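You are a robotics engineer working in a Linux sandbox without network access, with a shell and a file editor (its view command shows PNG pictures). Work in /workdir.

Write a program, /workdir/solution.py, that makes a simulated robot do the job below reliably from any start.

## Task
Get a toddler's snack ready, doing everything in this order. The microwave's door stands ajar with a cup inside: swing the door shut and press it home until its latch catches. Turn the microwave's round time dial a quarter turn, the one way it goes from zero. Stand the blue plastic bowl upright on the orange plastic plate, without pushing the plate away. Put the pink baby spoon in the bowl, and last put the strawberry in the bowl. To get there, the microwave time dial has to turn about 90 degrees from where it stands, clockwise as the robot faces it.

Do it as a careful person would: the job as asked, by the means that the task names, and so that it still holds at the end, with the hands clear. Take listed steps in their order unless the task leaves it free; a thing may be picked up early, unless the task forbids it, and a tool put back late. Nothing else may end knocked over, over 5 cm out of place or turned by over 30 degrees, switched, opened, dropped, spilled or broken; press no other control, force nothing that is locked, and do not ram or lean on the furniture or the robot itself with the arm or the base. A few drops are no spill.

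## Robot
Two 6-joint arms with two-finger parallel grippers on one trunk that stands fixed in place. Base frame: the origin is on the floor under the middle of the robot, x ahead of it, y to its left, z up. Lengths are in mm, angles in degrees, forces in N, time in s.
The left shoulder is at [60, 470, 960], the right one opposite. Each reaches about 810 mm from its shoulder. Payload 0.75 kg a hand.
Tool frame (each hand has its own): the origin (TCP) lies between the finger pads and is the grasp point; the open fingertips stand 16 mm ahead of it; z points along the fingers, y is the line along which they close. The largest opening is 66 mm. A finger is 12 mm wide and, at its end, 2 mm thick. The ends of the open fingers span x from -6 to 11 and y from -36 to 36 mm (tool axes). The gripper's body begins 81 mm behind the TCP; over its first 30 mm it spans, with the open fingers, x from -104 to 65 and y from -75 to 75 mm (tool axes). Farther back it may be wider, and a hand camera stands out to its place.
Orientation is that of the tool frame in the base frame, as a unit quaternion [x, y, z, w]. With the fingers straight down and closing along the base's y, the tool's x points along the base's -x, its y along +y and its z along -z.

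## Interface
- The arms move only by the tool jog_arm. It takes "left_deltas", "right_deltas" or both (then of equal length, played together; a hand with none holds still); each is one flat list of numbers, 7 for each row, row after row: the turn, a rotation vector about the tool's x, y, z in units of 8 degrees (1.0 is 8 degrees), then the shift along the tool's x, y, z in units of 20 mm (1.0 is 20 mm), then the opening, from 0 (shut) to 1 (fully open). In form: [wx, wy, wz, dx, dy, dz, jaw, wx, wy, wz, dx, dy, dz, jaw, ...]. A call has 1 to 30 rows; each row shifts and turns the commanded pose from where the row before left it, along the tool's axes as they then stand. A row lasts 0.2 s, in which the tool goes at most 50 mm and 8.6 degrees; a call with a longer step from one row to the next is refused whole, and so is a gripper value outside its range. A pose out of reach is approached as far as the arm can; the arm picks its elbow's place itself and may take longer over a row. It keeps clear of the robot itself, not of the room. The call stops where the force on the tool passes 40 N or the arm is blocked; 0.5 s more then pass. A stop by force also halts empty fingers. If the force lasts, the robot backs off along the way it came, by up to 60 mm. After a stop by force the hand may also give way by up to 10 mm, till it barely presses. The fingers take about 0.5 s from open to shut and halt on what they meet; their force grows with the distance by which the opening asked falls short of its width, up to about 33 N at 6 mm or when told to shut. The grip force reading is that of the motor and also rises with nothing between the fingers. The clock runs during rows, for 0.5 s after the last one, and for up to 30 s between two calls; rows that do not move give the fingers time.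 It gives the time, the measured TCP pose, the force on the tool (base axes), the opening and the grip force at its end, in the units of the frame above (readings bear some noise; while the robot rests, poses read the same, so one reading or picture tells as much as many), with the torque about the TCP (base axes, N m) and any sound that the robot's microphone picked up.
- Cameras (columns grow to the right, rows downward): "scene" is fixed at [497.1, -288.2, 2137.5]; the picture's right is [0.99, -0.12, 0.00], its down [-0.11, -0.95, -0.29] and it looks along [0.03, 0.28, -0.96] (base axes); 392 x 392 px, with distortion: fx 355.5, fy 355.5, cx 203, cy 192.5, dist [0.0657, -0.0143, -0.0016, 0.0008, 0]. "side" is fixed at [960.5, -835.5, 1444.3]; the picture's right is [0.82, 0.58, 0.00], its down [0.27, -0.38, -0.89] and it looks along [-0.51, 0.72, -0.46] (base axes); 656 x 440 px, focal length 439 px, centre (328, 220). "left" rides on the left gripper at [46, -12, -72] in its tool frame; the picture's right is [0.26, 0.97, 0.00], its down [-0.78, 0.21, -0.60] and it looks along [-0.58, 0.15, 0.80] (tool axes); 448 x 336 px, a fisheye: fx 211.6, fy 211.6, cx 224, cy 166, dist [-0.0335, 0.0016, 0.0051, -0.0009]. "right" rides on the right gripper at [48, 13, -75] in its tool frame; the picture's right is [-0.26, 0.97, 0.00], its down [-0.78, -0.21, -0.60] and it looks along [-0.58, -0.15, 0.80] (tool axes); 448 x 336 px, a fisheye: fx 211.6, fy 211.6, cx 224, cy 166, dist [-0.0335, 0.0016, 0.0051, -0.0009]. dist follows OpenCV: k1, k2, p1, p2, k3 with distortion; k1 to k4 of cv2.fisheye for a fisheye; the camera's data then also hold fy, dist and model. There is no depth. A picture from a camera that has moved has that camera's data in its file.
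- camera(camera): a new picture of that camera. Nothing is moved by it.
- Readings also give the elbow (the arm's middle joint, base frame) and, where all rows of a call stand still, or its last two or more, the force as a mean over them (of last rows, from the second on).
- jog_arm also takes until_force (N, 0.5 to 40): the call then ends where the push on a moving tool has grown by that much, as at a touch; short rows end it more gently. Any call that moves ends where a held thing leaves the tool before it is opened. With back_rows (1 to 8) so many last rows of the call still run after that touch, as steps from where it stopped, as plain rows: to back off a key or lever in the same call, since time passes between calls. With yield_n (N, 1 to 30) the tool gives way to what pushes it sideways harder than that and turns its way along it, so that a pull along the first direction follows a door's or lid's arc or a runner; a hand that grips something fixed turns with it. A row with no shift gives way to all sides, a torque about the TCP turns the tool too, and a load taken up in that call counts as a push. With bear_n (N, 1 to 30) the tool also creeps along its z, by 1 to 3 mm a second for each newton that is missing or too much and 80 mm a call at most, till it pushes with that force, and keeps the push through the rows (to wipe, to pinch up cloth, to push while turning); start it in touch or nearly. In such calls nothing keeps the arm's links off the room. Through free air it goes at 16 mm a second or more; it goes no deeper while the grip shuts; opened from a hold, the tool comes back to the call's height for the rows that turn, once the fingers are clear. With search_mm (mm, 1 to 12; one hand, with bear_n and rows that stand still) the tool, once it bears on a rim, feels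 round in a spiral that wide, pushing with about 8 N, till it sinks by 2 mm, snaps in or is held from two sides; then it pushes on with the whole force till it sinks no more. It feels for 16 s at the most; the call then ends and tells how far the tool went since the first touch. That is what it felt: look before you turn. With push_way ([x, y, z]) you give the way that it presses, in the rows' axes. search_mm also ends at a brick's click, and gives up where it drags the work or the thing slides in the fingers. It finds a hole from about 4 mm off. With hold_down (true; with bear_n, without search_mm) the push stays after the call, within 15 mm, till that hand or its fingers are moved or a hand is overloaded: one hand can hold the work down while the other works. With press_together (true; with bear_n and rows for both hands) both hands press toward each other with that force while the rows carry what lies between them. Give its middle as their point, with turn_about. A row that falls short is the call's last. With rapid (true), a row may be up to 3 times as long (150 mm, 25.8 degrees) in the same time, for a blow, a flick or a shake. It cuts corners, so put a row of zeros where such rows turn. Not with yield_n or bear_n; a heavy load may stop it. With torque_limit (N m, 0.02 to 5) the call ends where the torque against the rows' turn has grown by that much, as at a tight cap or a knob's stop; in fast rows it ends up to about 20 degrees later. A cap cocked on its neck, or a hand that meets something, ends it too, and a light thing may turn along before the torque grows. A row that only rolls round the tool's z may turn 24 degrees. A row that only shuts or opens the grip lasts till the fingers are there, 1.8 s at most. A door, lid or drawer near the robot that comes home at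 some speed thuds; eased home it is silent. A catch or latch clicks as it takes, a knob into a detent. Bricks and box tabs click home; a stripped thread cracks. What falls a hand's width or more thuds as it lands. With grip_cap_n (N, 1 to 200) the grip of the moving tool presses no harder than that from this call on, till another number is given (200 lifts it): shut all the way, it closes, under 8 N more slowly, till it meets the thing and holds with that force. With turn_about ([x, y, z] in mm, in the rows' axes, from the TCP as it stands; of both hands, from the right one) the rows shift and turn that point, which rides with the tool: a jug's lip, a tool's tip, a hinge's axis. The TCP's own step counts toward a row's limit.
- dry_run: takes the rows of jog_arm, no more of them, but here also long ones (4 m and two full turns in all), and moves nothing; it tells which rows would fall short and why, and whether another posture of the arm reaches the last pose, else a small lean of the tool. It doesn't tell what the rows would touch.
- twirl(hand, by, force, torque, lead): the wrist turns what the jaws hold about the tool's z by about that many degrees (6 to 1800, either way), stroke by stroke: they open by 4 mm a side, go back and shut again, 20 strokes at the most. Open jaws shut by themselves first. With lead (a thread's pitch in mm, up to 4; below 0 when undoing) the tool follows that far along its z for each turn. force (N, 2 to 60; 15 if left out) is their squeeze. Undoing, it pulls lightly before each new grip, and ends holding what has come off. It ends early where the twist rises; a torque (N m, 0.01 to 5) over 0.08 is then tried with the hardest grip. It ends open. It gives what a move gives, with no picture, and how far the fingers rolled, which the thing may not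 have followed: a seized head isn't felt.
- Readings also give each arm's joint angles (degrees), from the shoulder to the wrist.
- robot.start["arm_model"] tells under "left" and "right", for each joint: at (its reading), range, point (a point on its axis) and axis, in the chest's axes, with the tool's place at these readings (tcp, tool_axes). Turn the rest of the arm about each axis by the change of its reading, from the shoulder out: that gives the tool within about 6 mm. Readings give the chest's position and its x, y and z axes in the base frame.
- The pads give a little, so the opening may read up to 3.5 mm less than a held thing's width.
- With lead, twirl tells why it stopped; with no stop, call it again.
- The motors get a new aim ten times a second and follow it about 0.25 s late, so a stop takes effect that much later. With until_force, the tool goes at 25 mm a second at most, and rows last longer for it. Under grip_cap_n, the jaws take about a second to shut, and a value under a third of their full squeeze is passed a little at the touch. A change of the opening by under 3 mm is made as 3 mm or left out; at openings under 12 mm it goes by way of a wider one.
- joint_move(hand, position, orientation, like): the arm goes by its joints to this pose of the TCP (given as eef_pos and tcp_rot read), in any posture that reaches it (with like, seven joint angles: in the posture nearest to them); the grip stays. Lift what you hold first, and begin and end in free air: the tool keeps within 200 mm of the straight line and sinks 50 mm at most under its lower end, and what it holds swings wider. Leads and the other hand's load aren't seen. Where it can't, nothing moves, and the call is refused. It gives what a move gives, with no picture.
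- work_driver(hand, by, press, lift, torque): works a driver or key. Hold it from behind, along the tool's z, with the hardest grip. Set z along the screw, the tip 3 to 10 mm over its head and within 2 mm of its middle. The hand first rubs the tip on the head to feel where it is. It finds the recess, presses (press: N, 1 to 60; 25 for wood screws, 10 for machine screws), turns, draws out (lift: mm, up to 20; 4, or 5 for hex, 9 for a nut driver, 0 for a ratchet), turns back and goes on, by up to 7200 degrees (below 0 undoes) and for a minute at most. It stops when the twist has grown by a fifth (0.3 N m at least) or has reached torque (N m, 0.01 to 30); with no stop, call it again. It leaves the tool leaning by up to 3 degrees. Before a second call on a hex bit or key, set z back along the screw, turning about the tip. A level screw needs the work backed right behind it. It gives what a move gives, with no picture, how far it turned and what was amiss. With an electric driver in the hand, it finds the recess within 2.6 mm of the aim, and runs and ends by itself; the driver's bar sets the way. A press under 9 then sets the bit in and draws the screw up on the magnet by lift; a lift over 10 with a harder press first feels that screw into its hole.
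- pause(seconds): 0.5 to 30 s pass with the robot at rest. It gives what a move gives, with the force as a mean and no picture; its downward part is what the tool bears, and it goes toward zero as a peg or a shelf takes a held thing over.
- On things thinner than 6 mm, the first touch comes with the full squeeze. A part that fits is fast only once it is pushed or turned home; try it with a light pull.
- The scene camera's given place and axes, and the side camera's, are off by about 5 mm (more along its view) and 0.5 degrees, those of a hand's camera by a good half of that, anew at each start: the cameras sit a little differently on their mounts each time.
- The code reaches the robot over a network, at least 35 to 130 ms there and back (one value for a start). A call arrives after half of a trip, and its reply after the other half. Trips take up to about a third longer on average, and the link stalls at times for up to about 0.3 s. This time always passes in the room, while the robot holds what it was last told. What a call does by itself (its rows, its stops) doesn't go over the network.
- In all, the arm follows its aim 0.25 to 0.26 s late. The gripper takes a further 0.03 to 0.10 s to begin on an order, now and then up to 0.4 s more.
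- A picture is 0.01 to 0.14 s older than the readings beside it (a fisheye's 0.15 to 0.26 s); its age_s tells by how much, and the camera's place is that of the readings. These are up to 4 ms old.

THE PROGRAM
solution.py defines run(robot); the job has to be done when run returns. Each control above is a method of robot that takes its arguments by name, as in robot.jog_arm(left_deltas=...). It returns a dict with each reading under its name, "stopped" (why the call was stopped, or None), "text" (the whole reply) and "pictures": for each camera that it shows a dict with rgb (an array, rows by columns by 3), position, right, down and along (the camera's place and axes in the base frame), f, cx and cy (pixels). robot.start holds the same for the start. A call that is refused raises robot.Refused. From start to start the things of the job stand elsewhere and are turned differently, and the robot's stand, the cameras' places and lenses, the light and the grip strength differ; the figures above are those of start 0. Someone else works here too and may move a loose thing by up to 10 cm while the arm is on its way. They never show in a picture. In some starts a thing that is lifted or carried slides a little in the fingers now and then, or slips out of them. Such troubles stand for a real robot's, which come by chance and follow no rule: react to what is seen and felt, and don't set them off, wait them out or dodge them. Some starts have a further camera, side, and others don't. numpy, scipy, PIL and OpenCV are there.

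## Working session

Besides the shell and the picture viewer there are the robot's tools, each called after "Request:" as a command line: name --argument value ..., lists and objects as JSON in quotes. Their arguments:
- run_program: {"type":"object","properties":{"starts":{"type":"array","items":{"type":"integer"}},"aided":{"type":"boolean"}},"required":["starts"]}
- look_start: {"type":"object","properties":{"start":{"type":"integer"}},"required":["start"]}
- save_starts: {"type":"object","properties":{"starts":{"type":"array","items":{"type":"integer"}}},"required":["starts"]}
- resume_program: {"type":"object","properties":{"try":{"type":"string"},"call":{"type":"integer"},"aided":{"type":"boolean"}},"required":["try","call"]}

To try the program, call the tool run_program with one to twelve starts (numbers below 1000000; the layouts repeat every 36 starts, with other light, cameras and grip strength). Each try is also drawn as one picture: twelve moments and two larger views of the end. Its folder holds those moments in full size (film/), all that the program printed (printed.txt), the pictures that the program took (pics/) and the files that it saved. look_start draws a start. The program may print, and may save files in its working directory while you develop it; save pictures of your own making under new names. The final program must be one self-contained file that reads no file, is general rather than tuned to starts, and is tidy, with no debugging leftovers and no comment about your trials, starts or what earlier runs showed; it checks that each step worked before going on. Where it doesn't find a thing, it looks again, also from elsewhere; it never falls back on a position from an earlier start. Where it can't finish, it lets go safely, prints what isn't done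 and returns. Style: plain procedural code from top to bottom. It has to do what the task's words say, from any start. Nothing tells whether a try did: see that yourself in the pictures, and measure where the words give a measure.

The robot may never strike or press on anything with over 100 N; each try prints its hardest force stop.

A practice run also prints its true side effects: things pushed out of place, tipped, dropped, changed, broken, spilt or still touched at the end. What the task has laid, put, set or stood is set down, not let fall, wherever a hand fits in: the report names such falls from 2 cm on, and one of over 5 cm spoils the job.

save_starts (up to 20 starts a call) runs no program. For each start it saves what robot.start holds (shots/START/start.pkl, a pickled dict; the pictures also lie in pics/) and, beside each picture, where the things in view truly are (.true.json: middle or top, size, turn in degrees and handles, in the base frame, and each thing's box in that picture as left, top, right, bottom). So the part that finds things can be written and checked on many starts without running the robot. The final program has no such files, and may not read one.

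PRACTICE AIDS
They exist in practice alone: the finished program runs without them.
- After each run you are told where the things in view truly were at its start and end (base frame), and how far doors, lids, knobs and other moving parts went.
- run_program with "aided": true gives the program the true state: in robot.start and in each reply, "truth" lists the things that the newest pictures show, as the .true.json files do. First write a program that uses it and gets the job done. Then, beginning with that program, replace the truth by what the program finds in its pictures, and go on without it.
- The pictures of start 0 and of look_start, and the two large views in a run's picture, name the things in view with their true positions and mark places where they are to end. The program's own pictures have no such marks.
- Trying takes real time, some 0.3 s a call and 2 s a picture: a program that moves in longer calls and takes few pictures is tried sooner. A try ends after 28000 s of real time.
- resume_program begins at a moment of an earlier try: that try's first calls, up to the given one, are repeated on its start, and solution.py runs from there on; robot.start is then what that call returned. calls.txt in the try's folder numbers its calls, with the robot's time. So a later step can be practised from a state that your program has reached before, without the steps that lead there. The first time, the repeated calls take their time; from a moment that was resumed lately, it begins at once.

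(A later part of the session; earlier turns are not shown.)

View /workdir/runs/008_start3/film.png

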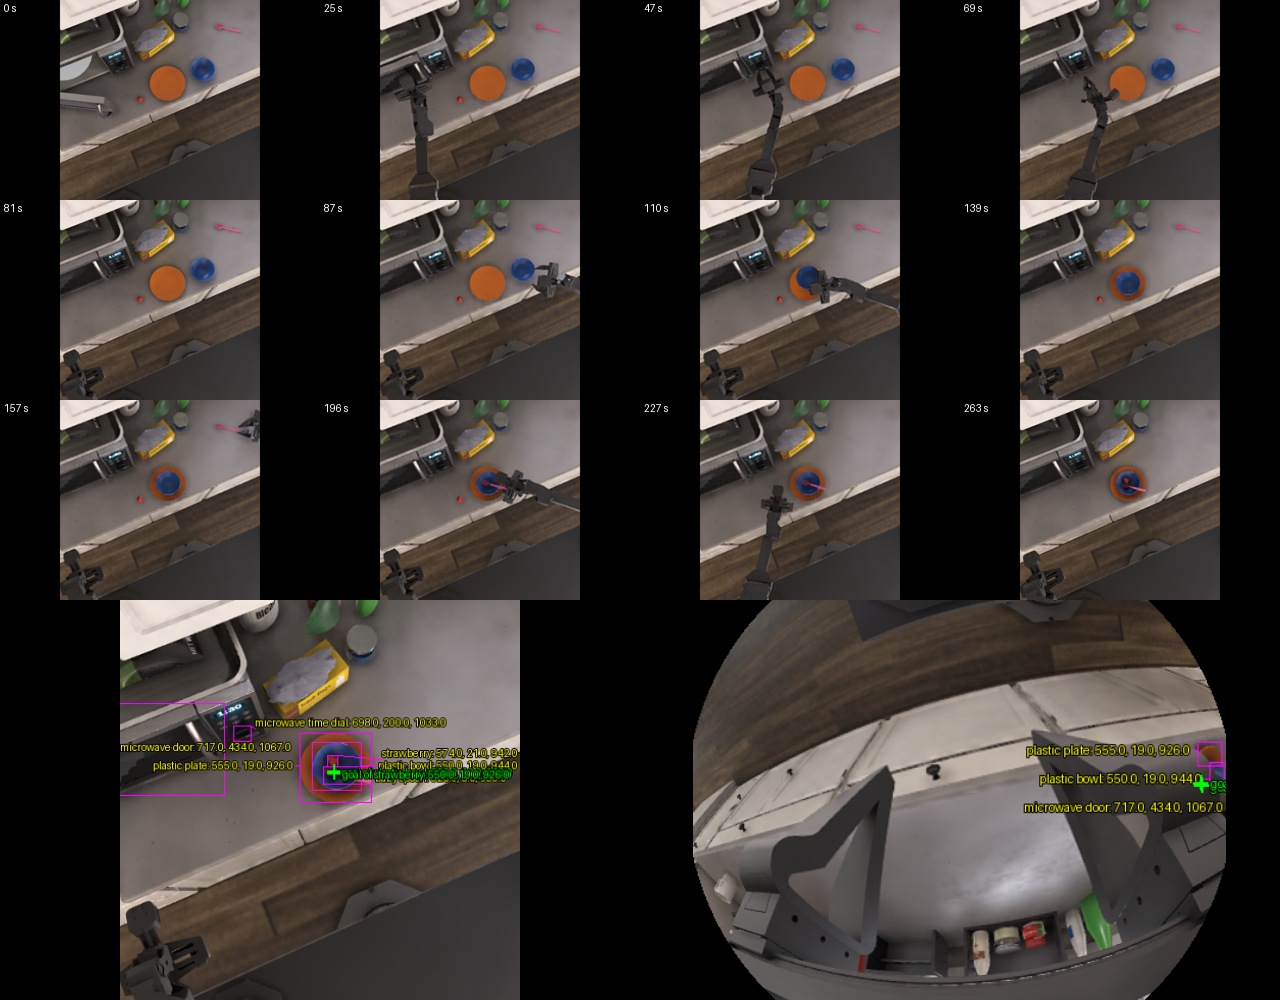

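```bash
cd /workdir; sed -n 1,70p runs/008_start15/log.txt | cut -c1-200; echo ......; grep -v '^      \.' runs/008_start15/log.txt | tail -n +28 | cut -c1-220
```

```text
      . 1 reach r [ 272.9 -477.  1146. ] err [-2.1 -7.   1. ] F [9.4, 1.1, 9.4] w 66.0 J [-3, -23, 0, 93, 1, 110, -2] d 457
      . 2 reach r [ 276.1 -469.9 1144.2] err [ 1.1  0.1 -0.8] F [-0.6, -0.5, 3.9] w 66.0 J [0, -23, 0, 93, 0, 110, -1] d 457
      . 3 find_microwave l [ 363.6  152.7 1130.1] err [-1.4  2.7 -4.9] F [-1.7, 13.6, -4.3] w 66.0 J [72, -4, 0, 105, -74, 70, 95] d 413
   panel 4 (array([ 708.1,   58.1, 1023. ]), array([-2. , -0.8, -1.2])) 1.0
      . 5 reach l [ 427.4   66.9 1093.5] err [-0.7 -1.2  0.5] F [-7.6, 14.5, -1.7] w 66.0 J [68, 17, 0, 86, -76, 66, 96] d 481
   panel 6 (array([ 712.8,   63.7, 1028.3]), array([-1.9, -1.6, -0.2])) 1.1
      . 7 shut_door l [ 427.1  242.8 1113.6] err [ 4.3 -1.   0.3] F [9.1, -11.7, 3.2] w 0.0 J [41, -21, 0, 120, -49, 25, 56] d 350
      . 8 shut_door l [ 498.9  301.9 1102.5] err [ 0.3 -1.8 -0.8] F [-12.3, -0.3, -4.3] w 0.0 J [15, -13, 0, 116, 43, 19, -47] d 369
      . 9 shut_door l [ 544.7  265.5 1101.6] err [ 1.6  3.  -1.7] F [-11.7, 7.9, -6.3] w 0.0 J [24, -4, 0, 105, -9, 15, 10] d 413
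      . 10 shut_door l [ 594.6  229.9 1102.8] err [-0.6 -1.6 -0.5] F [-13.1, 9.6, -4.8] w 0.0 J [29, 8, 0, 91, -35, 22, 40] d 466
      . 11 shut_door l [ 644.3  213.5 1104.8] err [ 1.5 -0.9  1.5] F [-13.8, 10.3, -3.0] w 0.0 J [30, 19, 0, 75, -42, 30, 48] d 515
      . 12 shut_door l [ 674.2  206.  1102.8] err [ 1.7 -2.1 -0.5] F [-18.8, 11.8, -6.6] w 0.0 J [30, 27, 0, 62, -40, 36, 46] d 546
      . 13 shut_door l [ 692.3  203.7 1103.8] err [ 2.2 -2.3  0.5] F [-21.0, 12.9, -7.8] w 0.0 J [30, 32, 0, 54, -41, 40, 46] d 563
      . 14 press_door l [ 696.3  204.1 1102.1] err [ 1.  -0.6 -1.2] F [-26.9, 16.3, -7.4] w 0.0 J [31, 35, 0, 50, -42, 44, 48] d 571
   !! 15 jog_arm [] stopped in row 3 (left hand): the force on the tool passed its limit at 40 N (the readings are from after the stop); the commanded pose is now the measured one
      . 15 press_door l [ 696.6  200.9 1102. ] err [-2.7 -3.8 -1.3] F [-2.9, 1.0, 0.5] w 0.0 J [31, 36, 0, 48, -42, 45, 48] d 574
   pressed False False [-16.2  -3.8  -1.3] Tdoor=2.3
      . 16 shut_door l [ 665.4  209.2 1100.5] err [ 2.6  4.5 -2.7] F [22.0, -14.5, 4.8] w 0.0 J [32, 28, 0, 62, -47, 42, 55] d 547
      . 17 shut_door l [ 583.5  165.5 1092. ] err [0.6 1.8 3.8] F [15.3, -14.2, 1.3] w 0.0 J [42, 16, 0, 87, -73, 36, 84] d 479
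      . 18 reach l [ 622.2   93.9 1045.3] err [-3.9 -4.9 12.5] F [-9.1, 6.3, 3.3] w 0.0 J [39, 28, 0, 85, -129, 21, 134] d 485
      . 19 reach l [ 625.5   98.7 1034.1] err [-0.6 -0.1  1.4] F [-0.3, -0.1, 2.4] w 0.0 J [38, 29, 0, 85, -128, 21, 133] d 484
   jaw 20 66 w 66.0 grip 0.0
   panel 21 (array([ 715.8,   59.6, 1034.3]), array([-0.6,  1.6, -2. ])) 1.1
   door 3.0 Tdoor=2.6
      . 22 shut_door l [ 587.5  161.2 1086.3] err [ 1.8  1.6 -8. ] F [2.1, 0.1, -7.7] w 0.0 J [42, 17, 0, 85, -72, 36, 82] d 484
      . 23 shut_door l [ 642.   208.  1116.5] err [-3.8 -2.2  7.2] F [-16.8, 8.8, -4.8] w 0.0 J [31, 20, 0, 72, -41, 32, 46] d 522
      . 24 shut_door l [ 677.5  202.6 1112.6] err [ 2.  -1.4  3.3] F [-18.3, 11.7, -5.7] w 0.0 J [30, 28, 0, 60, -39, 37, 44] d 552
      . 25 shut_door l [ 694.9  202.3 1112.8] err [1.9 0.4 3.5] F [-22.7, 13.6, -8.3] w 0.0 J [30, 33, 0, 50, -38, 42, 44] d 571
      . 26 press_door l [ 697.4  201.9 1112.6] err [-0.5  1.2  3.3] F [-31.9, 18.3, -7.8] w 0.0 J [31, 36, 0, 47, -42, 45, 47] d 576
   !! 27 jog_arm [] stopped in row 3 (left hand): the force on the tool passed its limit at 40 N (the readings are from after the stop); the commanded pose is now the measured one
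      . 27 press_door l [ 696.7  197.6 1111.9] err [-3.7 -3.   2.7] F [10.8, -12.8, 8.6] w 0.0 J [32, 36, 0, 46, -42, 46, 47] d 578
   !! 29 jog_arm [] stopped in row 2 (left hand): the force on the tool passed its limit at 40 N (the readings are from after the stop); the commanded pose is now the measured one
   !! 30 jog_arm [] stopped in row 2 (left hand): the force on the tool passed its limit at 40 N (the readings are from after the stop); the commanded pose is now the measured one
   !! 31 jog_arm [] stopped in row 2 (left hand): the force on the tool passed its limit at 40 N (the readings are from after the stop); the commanded pose is now the measured one
   !! 32 jog_arm [] stopped in row 2 (left hand): the force on the tool passed its limit at 40 N (the readings are from after the stop); the commanded pose is now the measured one
   !! 33 jog_arm [] stopped in row 2 (left hand): the force on the tool passed its limit at 40 N (the readings are from after the stop); the commanded pose is now the measured one
   !! 34 jog_arm ['heard: click'] stopped in row 2 (left hand): the force on the tool passed its limit at 40 N (the readings are from after the stop); the commanded pose is now the measured one
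   pressed True True [-13.7  -6.5  -8.1] Tdoor=0.0
      . 35 shut_door l [ 663.7  203.5 1117.9] err [-2.1  2.8  8.6] F [24.2, -15.8, 7.3] w 0.0 J [33, 30, 0, 54, -42, 49, 48] d 564
      . 36 shut_door l [ 580.8  161.6 1107.4] err [-5.   2.  13.1] F [13.8, -14.6, 1.9] w 0.0 J [42, 15, 0, 85, -72, 37, 82] d 484
      . 37 reach l [ 624.6   96.9 1059.2] err [-5.8 -0.8 20.4] F [-14.1, 7.9, 1.7] w 0.0 J [38, 27, 0, 84, -132, 18, 136] d 486
      . 38 reach l [ 631.6   97.4 1038.8] err [ 1.3 -0.2  0.1] F [-14.2, 7.6, 0.7] w 0.0 J [37, 29, 0, 84, -133, 18, 137] d 489
   jaw 39 66 w 65.8 grip 0.1
   panel 40 (array([ 716. ,   59.6, 1034.7]), array([-0.4,  1.8, -1.8])) 0.8
   door -0.6 Tdoor=0.0
# shut_door [] True call 40 t 61.9
      . 41 reach l [ 631.6   97.4 1037.8] err [ 1.1 -0.2 -1.5] F [10.9, -6.7, -1.1] w 65.8 J [37, 29, 0, 84, -133, 17, 137] d 489
   panel 42 (array([ 716. ,   59.4, 1034.4]), array([-0.3,  1.9, -2. ])) 0.6
   dial -3 Tdial=0.0
      . 43 reach l [ 668.2   74.  1043. ] err [ 2.5 -0.1  2.7] F [-13.9, 10.8, 2.6] w 25.8 J [38, 38, 0, 68, -113, 18, 118] d 532
      . 44 reach l [ 666.9   73.  1041.5] err [ 1.1 -1.1  1.2] F [12.1, -7.0, -0.7] w 25.8 J [38, 38, 0, 69, -117, 18, 122] d 531
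      . 45 reach l [ 665.8   73.8 1036.6] err [ 0.  -0.3 -3.7] F [13.1, -8.9, -1.7] w 25.8 J [38, 38, 0, 70, -117, 18, 122] d 529
      . 46 reach l [ 665.2   73.6 1034. ] err [-0.6 -0.5 -6.3] F [-2.4, -0.1, -6.3] w 25.8 J [38, 38, 0, 70, -115, 18, 121] d 529
      . 47 reach l [ 685.6   65.3 1044.9] err [-0.4 -0.7  7.8] F [-16.1, 9.5, 3.9] w 25.8 J [37, 42, 0, 61, -107, 16, 112] d 550
      . 48 reach l [ 686.5   65.9 1040.9] err [ 0.5 -0.   3.9] F [-1.7, 0.3, 2.0] w 25.8 J [37, 42, 0, 61, -108, 16, 113] d 550
      . 49 reach l [ 686.7   66.4 1037.4] err [0.7 0.4 0.4] F [0.7, -0.4, 3.2] w 25.8 J [37, 42, 0, 61, -107, 16, 112] d 549
      . 50 creep l [ 688.9   64.8 1035.4] err [-1.  -0.2 -1.5] F [-12.8, 7.2, 4.5] w 25.8 J [37, 43, 0, 60, -105, 16, 109] d 552
      . 51 creep l [ 693.1   64.3 1035.3] err [ 0.1  0.8 -1. ] F [-16.5, 8.8, 4.9] w 25.8 J [37, 44, 0, 58, -102, 15, 107] d 555
      . 52 creep l [ 696.6   62.7 1035.7] err [0.4 0.5 0.1] F [-14.8, 8.8, 5.0] w 25.8 J [37, 45, 0, 56, -100, 15, 105] d 559
      . 53 creep l [ 698.1   59.7 1036.5] err [-1.3 -1.1  1.5] F [-23.0, 12.6, 6.4] w 25.8 J [37, 46, 0, 55, -96, 15, 101] d 562
   !! 54 jog_arm [] stopped in row 3 (left hand): the force on the tool passed its limit at 40 N (the readings are from after the stop); the commanded pose is now the measured one
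      . 54 creep l [ 699.    55.5 1038. ] err [-3.5 -3.9  3.5] F [-3.9, 0.9, 0.3] w 26.5 J [37, 46, 0, 53, -95, 15, 99] d 565
   jaw 55 0 w 17.0 grip 10.0
      . 56 turn_dial l [ 699.6   53.  1033.4] err [-3.  -6.4 -1. ] F [-6.5, 3.7, 1.0] w 12.2 J [38, 47, 0, 53, -97, 15, 9] d 565
   jaw 57 30 w 30.3 grip 0.1
      . 58 creep l [ 698.2   54.4 1029.1] err [ 1.2 -0.6 -5.6] F [14.9, -12.7, -9.5] w 30.3 J [38, 47, 0, 54, -98, 15, 10] d 563
      . 59 creep l [ 693.3   57.  1034.5] err [-0.8 -0.3 -0.8] F [18.7, -11.9, -8.0] w 30.3 J [37, 45, 0, 57, -105, 15, 16] d 558
      . 60 creep l [ 690.8   59.7 1033.8] err [-0.4  0.1 -2. ] F [18.6, -12.4, -7.4] w 30.3 J [37, 44, 0, 59, -108, 15, 20] d 554
      . 61 creep l [ 689.5   65.8 1033.5] err [ 1.2  4.  -2.8] F [18.7, -12.0, -8.0] w 30.3 J [37, 43, 0, 60, -105, 16, 17] d 551
      . 62 creep l [ 685.2   65.  1037.3] err [-0.2  0.9  0.3] F [19.2, -12.5, -7.2] w 30.3 J [38, 42, 0, 62, -110, 16, 22] d 548
......
# turn_dial [] True call 69 t 102.8
   locate 71 plate fixed  (array([ 601.5, -140.8,  911.9]), -108, array([-0., -0.,  0.])) Tplate=[596.0, -145.0, 926.0] yaw 174.0 tilt 0 z[915.0, 937.0] 0.1
   locate 72 bowl fixed  (array([ 532.1, -427. ,  910.9]), -66, array([-0., -0.,  0.])) Tbowl=[529.0, -432.0, 938.0] yaw -141.0 tilt 0 z[915.0, 961.0] 0.1
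   locate 73 spoon fixed  (array([ 504.7, -602.2,  910.6]), -104, array([-0., -0.,  0.])) Tspoon=[501.0, -606.0, 919.0] yaw 166.0 tilt 0 z[915.0, 923.0] 0.1
   locate 74 strawberry fixed  (array([540.8,  39.8, 910.2]), -77, array([0., 0., 0.])) Tstrawberry=[540.0, 30.0, 931.0] yaw -90.0 tilt 0 z[915.0, 948.0] 0.0
   locate 75 bowl fixed  (array([ 531.7, -426.8,  910.8]), -66, array([-0., -0.,  0.])) Tbowl=[529.0, -432.0, 938.0] yaw -141.0 tilt 0 z[915.0, 961.0] 0.1
  plan_pick bowl ('right', array([-51. ,   0. ,  27.5]), 'tilt 22 toward 0', array([ 482.4, -440. ,  938.2]), 'tilt 22 toward 15', 389) 0.1
   locate 77 bowl hand  (array([ 528.2, -432. ,  911.7]), -66, array([-1.,  0.,  0.])) Tbowl=[529.0, -432.0, 938.0] yaw -141.0 tilt 0 z[915.0, 961.0] 0.1
   locate 79 bowl hand  (array([ 528.8, -431.7,  911.8]), -66, array([-0.6, -0.2,  0. ])) Tbowl=[529.0, -432.0, 938.0] yaw -141.0 tilt 0 z[915.0, 961.0] 0.1
   locate 81 bowl hand  (array([ 528.8, -431.4,  912.4]), 30, array([-0.3, -0.2,  0. ])) Tbowl=[529.0, -432.0, 938.0] yaw -141.0 tilt 0 z[915.0, 961.0] 0.1
   jaw 91 0 w 2.2 grip 31.3
   locate 93 bowl hand held (array([ 528.6, -437.2,  942.1]), 15, array([-3.3,  2.9,  0. ])) Tbowl=[529.0, -438.0, 970.0] yaw -146.0 tilt 4 z[941.0, 999.0] 0.1
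   held bowl 2.2 (array([-49.4,  -0. ,  24.3]), array([-2.7,  3.5,  6.9])) Tbowl=[529.0, -438.0, 970.0] yaw -146.0 tilt 4 z[941.0, 999.0]
# pick ['bowl'] True call 93 t 131.2
  plan_place bowl 0.1 [ 558.6 -165.5  943.2] tilt 19 toward 30 thing [ 601.5 -140.8  918.9] [ 0.  0. 30.] goal 549
   locate 99 bowl hand held (array([ 606.7, -143.5,  953.8]), 30, array([-6.1, -1.9,  0. ])) Tbowl=[600.0, -139.0, 982.0] yaw -124.0 tilt 0 z[958.0, 1005.0] 0.1
   held bowl 2.2 (array([-52.5,   0. ,  27.6]), array([-6.4,  1. ,  7.5])) Tbowl=[600.0, -139.0, 982.0] yaw -124.0 tilt 0 z[958.0, 1005.0]
   locate 100 plate hand  (array([ 596.7, -145.6,  909.7]), -97, array([-0.3, -0.5,  0. ])) Tplate=[596.0, -145.0, 926.0] yaw 174.0 tilt 0 z[915.0, 937.0] 0.1
  plan_place bowl 0.0 [ 559.6 -182.7  944.3] tilt 18 toward 33 thing [ 596.7 -145.6  916.7] [ 0.  0. 45.] goal 545
   locate 106 bowl hand held (array([ 595.9, -144.9,  954.1]), 45, array([-2.3, -1.4,  0. ])) Tbowl=[590.0, -143.0, 983.0] yaw -102.0 tilt 6 z[952.0, 1014.0] 0.1
   held bowl 2.2 (array([-51.7,  -0. ,  30. ]), array([-2.6,  0.7, -0.8])) Tbowl=[590.0, -143.0, 983.0] yaw -102.0 tilt 6 z[952.0, 1014.0]
   locate 107 plate hand  (array([ 595.3, -144.9,  908.3]), -97, array([0.6, 0.6, 0. ])) Tplate=[596.0, -145.0, 926.0] yaw 174.0 tilt 0 z[915.0, 937.0] 0.1
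   before release 114 Tbowl=[588.0, -143.0, 947.0] yaw -103.0 tilt 7 z[916.0, 979.0] Tplate=[596.0, -145.0, 926.0] yaw 174.0 tilt 0 z[915.0, 937.0]
   jaw 115 26 w 26.2 grip 0.0
   after release 121 Tbowl=[590.0, -143.0, 944.0] yaw -99.0 tilt 0 z[921.0, 967.0] Tplate=[596.0, -145.0, 926.0] yaw 174.0 tilt 0 z[915.0, 937.0]
   locate 123 bowl fixed  (array([ 591.4, -131.7,  915.7]), -82, array([0., 0., 0.])) Tbowl=[590.0, -143.0, 944.0] yaw -99.0 tilt 0 z[921.0, 967.0] 0.1
   locate 123 plate fixed  (array([ 601.1, -139.6,  910.1]), -160, array([0., 0., 0.])) Tplate=[596.0, -145.0, 926.0] yaw 174.0 tilt 0 z[915.0, 937.0] 0.1
# is_done ['bowl'] True call 123 t 167.8
# serve ['bowl'] True call 123 t 167.8
   locate 124 spoon fixed  (array([ 504.7, -602.2,  910.6]), -104, array([-0., -0.,  0.])) Tspoon=[501.0, -606.0, 919.0] yaw 166.0 tilt 0 z[915.0, 923.0] 0.1
  plan_pick spoon ('right', array([8. , 0. , 1.4]), 'tilt 15 toward 180', array([ 502.7, -610. ,  912. ]), 'tilt 15 toward 76', 497) 0.4
   locate 126 spoon hand  (array([ 499.2, -605.2,  918.7]), -105, array([1.2, 0.6, 0. ])) Tspoon=[501.0, -606.0, 919.0] yaw 166.0 tilt 0 z[915.0, 923.0] 0.1
   locate 129 spoon hand  (array([ 498. , -605.6,  916.5]), -104, array([0.9, 1.8, 0. ])) Tspoon=[501.0, -606.0, 919.0] yaw 166.0 tilt 0 z[915.0, 923.0] 0.1
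   locate 132 spoon hand  (array([ 499.3, -605.7,  915.3]), -104, array([0.4, 1.9, 0. ])) Tspoon=[501.0, -606.0, 919.0] yaw 166.0 tilt 0 z[915.0, 923.0] 0.1
   jaw 142 0 w 7.7 grip 30.8
   held spoon 7.7 (array([8. , 0. , 1.4]), array([0., 0., 0.])) Tspoon=[499.0, -606.0, 919.0] yaw 166.0 tilt 0 z[915.0, 923.0]
   held spoon 7.7 (array([8. , 0. , 1.4]), array([0., 0., 0.])) Tspoon=[499.0, -605.0, 948.0] yaw 166.0 tilt 0 z[944.0, 952.0]
# pick ['spoon'] True call 144 t 192.7
  plan_place spoon 0.0 [ 614.  -118.6  952.6] tilt 39 toward 30 thing [ 620.8 -114.7  954.6] [  31.3    8.4 -147.1] goal 548
   held spoon 7.7 (array([8. , 0. , 1.4]), array([0., 0., 0.])) Tspoon=[620.0, -113.0, 1013.0] yaw 120.0 tilt 24 z[981.0, 1045.0]
   locate 150 bowl hand  (array([ 590.7, -144.8,  919. ]), 15, array([-0.5,  0.2,  0. ])) Tbowl=[590.0, -143.0, 944.0] yaw -99.0 tilt 0 z[921.0, 967.0] 0.2
   held spoon 7.7 (array([8. , 0. , 1.4]), array([0., 0., 0.])) Tspoon=[617.0, -128.0, 1017.0] yaw 120.0 tilt 24 z[984.0, 1050.0]
   locate 156 bowl hand  (array([ 592.5, -142.2,  917.8]), 10, array([ 0.5, -0.2,  0. ])) Tbowl=[590.0, -143.0, 944.0] yaw -99.0 tilt 0 z[921.0, 967.0] 0.2
   before release 162 Tspoon=[620.0, -125.0, 960.0] yaw 120.0 tilt 24 z[928.0, 992.0] Tbowl=[592.0, -143.0, 946.0] yaw -99.0 tilt 3 z[918.0, 973.0]
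   jaw 163 24 w 24.0 grip 0.1
   after release 165 Tspoon=[615.0, -128.0, 958.0] yaw 120.0 tilt 30 z[919.0, 996.0] Tbowl=[590.0, -143.0, 944.0] yaw -99.0 tilt 0 z[921.0, 967.0]
   locate 170 bowl fixed  (array([ 589.9, -124.9,  916.6]), 10, array([0., 0., 0.])) Tbowl=[590.0, -143.0, 944.0] yaw -99.0 tilt 0 z[921.0, 967.0] 0.1
   locate 170 plate fixed  (array([ 601.4, -139.9,  910.1]), -160, array([0., 0., 0.])) Tplate=[596.0, -145.0, 926.0] yaw 174.0 tilt 0 z[915.0, 937.0] 0.1
# inside_bowl ['spoon'] True call 170 t 229.0
# is_done ['spoon'] True call 170 t 229.0
# serve ['spoon'] True call 170 t 229.0
   locate 171 strawberry fixed  (array([540.8,  39.8, 910.2]), -77, array([0., 0., 0.])) Tstrawberry=[540.0, 30.0, 931.0] yaw -90.0 tilt 0 z[915.0, 948.0] 0.1
  plan_pick strawberry ('right', array([4.7, 0. , 8.7]), 'tilt 52 toward 0', array([544.1,  43.2, 918.9]), 'tilt 52 toward 45', 546) 0.2
   locate 176 strawberry hand  (array([538.6,  27.3, 912.5]), -77, array([-1. ,  1.6,  0. ])) Tstrawberry=[540.0, 30.0, 931.0] yaw -90.0 tilt 0 z[915.0, 948.0] 0.1
   locate 179 strawberry hand  (array([541.6,  30.2, 912.2]), 41, array([-0.4,  1.3,  0. ])) Tstrawberry=[540.0, 30.0, 931.0] yaw -90.0 tilt 0 z[915.0, 948.0] 0.1
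   locate 182 strawberry hand  (array([543.4,  31.3, 913.7]), 41, array([0.1, 0.4, 0. ])) Tstrawberry=[540.0, 30.0, 931.0] yaw -90.0 tilt 0 z[915.0, 948.0] 0.1
   jaw 190 0 w 26.7 grip 4.8
   held strawberry 26.7 (array([4.7, 0. , 8.7]), array([0., 0., 0.])) Tstrawberry=[542.0, 28.0, 932.0] yaw -91.0 tilt 0 z[915.0, 948.0]
   held strawberry 26.7 (array([4.7, 0. , 8.7]), array([0., 0., 0.])) Tstrawberry=[541.0, 29.0, 964.0] yaw -91.0 tilt 0 z[948.0, 981.0]
# pick ['strawberry'] True call 192 t 256.7
  plan_place strawberry 4.7 [ 584.5 -126.4  947.1] tilt 40 toward 15 thing [ 578.3 -128.   939.6] [-1.6 11.9 14.9] goal 523
   held strawberry 26.7 (array([4.7, 0. , 8.7]), array([0., 0., 0.])) Tstrawberry=[576.0, -128.0, 1019.0] yaw -120.0 tilt 12 z[998.0, 1039.0]
   locate 200 bowl hand  (array([ 592.3, -144.8,  919.1]), 12, array([-0.3, -0.6,  0. ])) Tbowl=[590.0, -143.0, 944.0] yaw -99.0 tilt 0 z[921.0, 967.0] 0.1
   held strawberry 26.7 (array([4.7, 0. , 8.7]), array([0., 0., 0.])) Tstrawberry=[577.0, -149.0, 1019.0] yaw -120.0 tilt 13 z[998.0, 1040.0]
   locate 206 bowl hand  (array([ 591.8, -144.4,  918.2]), 12, array([-0.3, -0.2,  0. ])) Tbowl=[590.0, -143.0, 944.0] yaw -99.0 tilt 0 z[921.0, 967.0] 0.1
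   before release 212 Tstrawberry=[576.0, -147.0, 957.0] yaw -121.0 tilt 7 z[938.0, 976.0] Tbowl=[590.0, -143.0, 944.0] yaw -99.0 tilt 0 z[921.0, 967.0]
   jaw 213 42 w 41.7 grip 0.0
   after release 219 Tstrawberry=[555.0, -139.0, 942.0] yaw -69.0 tilt 65 z[916.0, 968.0] Tbowl=[584.0, -147.0, 944.0] yaw -94.0 tilt 0 z[921.0, 967.0]
   locate 223 bowl fixed  (array([ 584.6, -129.1,  916.5]), -51, array([0., 0., 0.])) Tbowl=[584.0, -147.0, 944.0] yaw -94.0 tilt 0 z[921.0, 967.0] 0.1
   locate 223 plate fixed  (array([ 601.8, -139.5,  910.3]), -160, array([-0.,  0.,  0.])) Tplate=[596.0, -145.0, 926.0] yaw 174.0 tilt 0 z[915.0, 937.0] 0.1
# inside_bowl ['strawberry'] True call 223 t 295.1
# is_done ['strawberry'] True call 223 t 295.1
# serve ['strawberry'] True call 223 t 295.1
```

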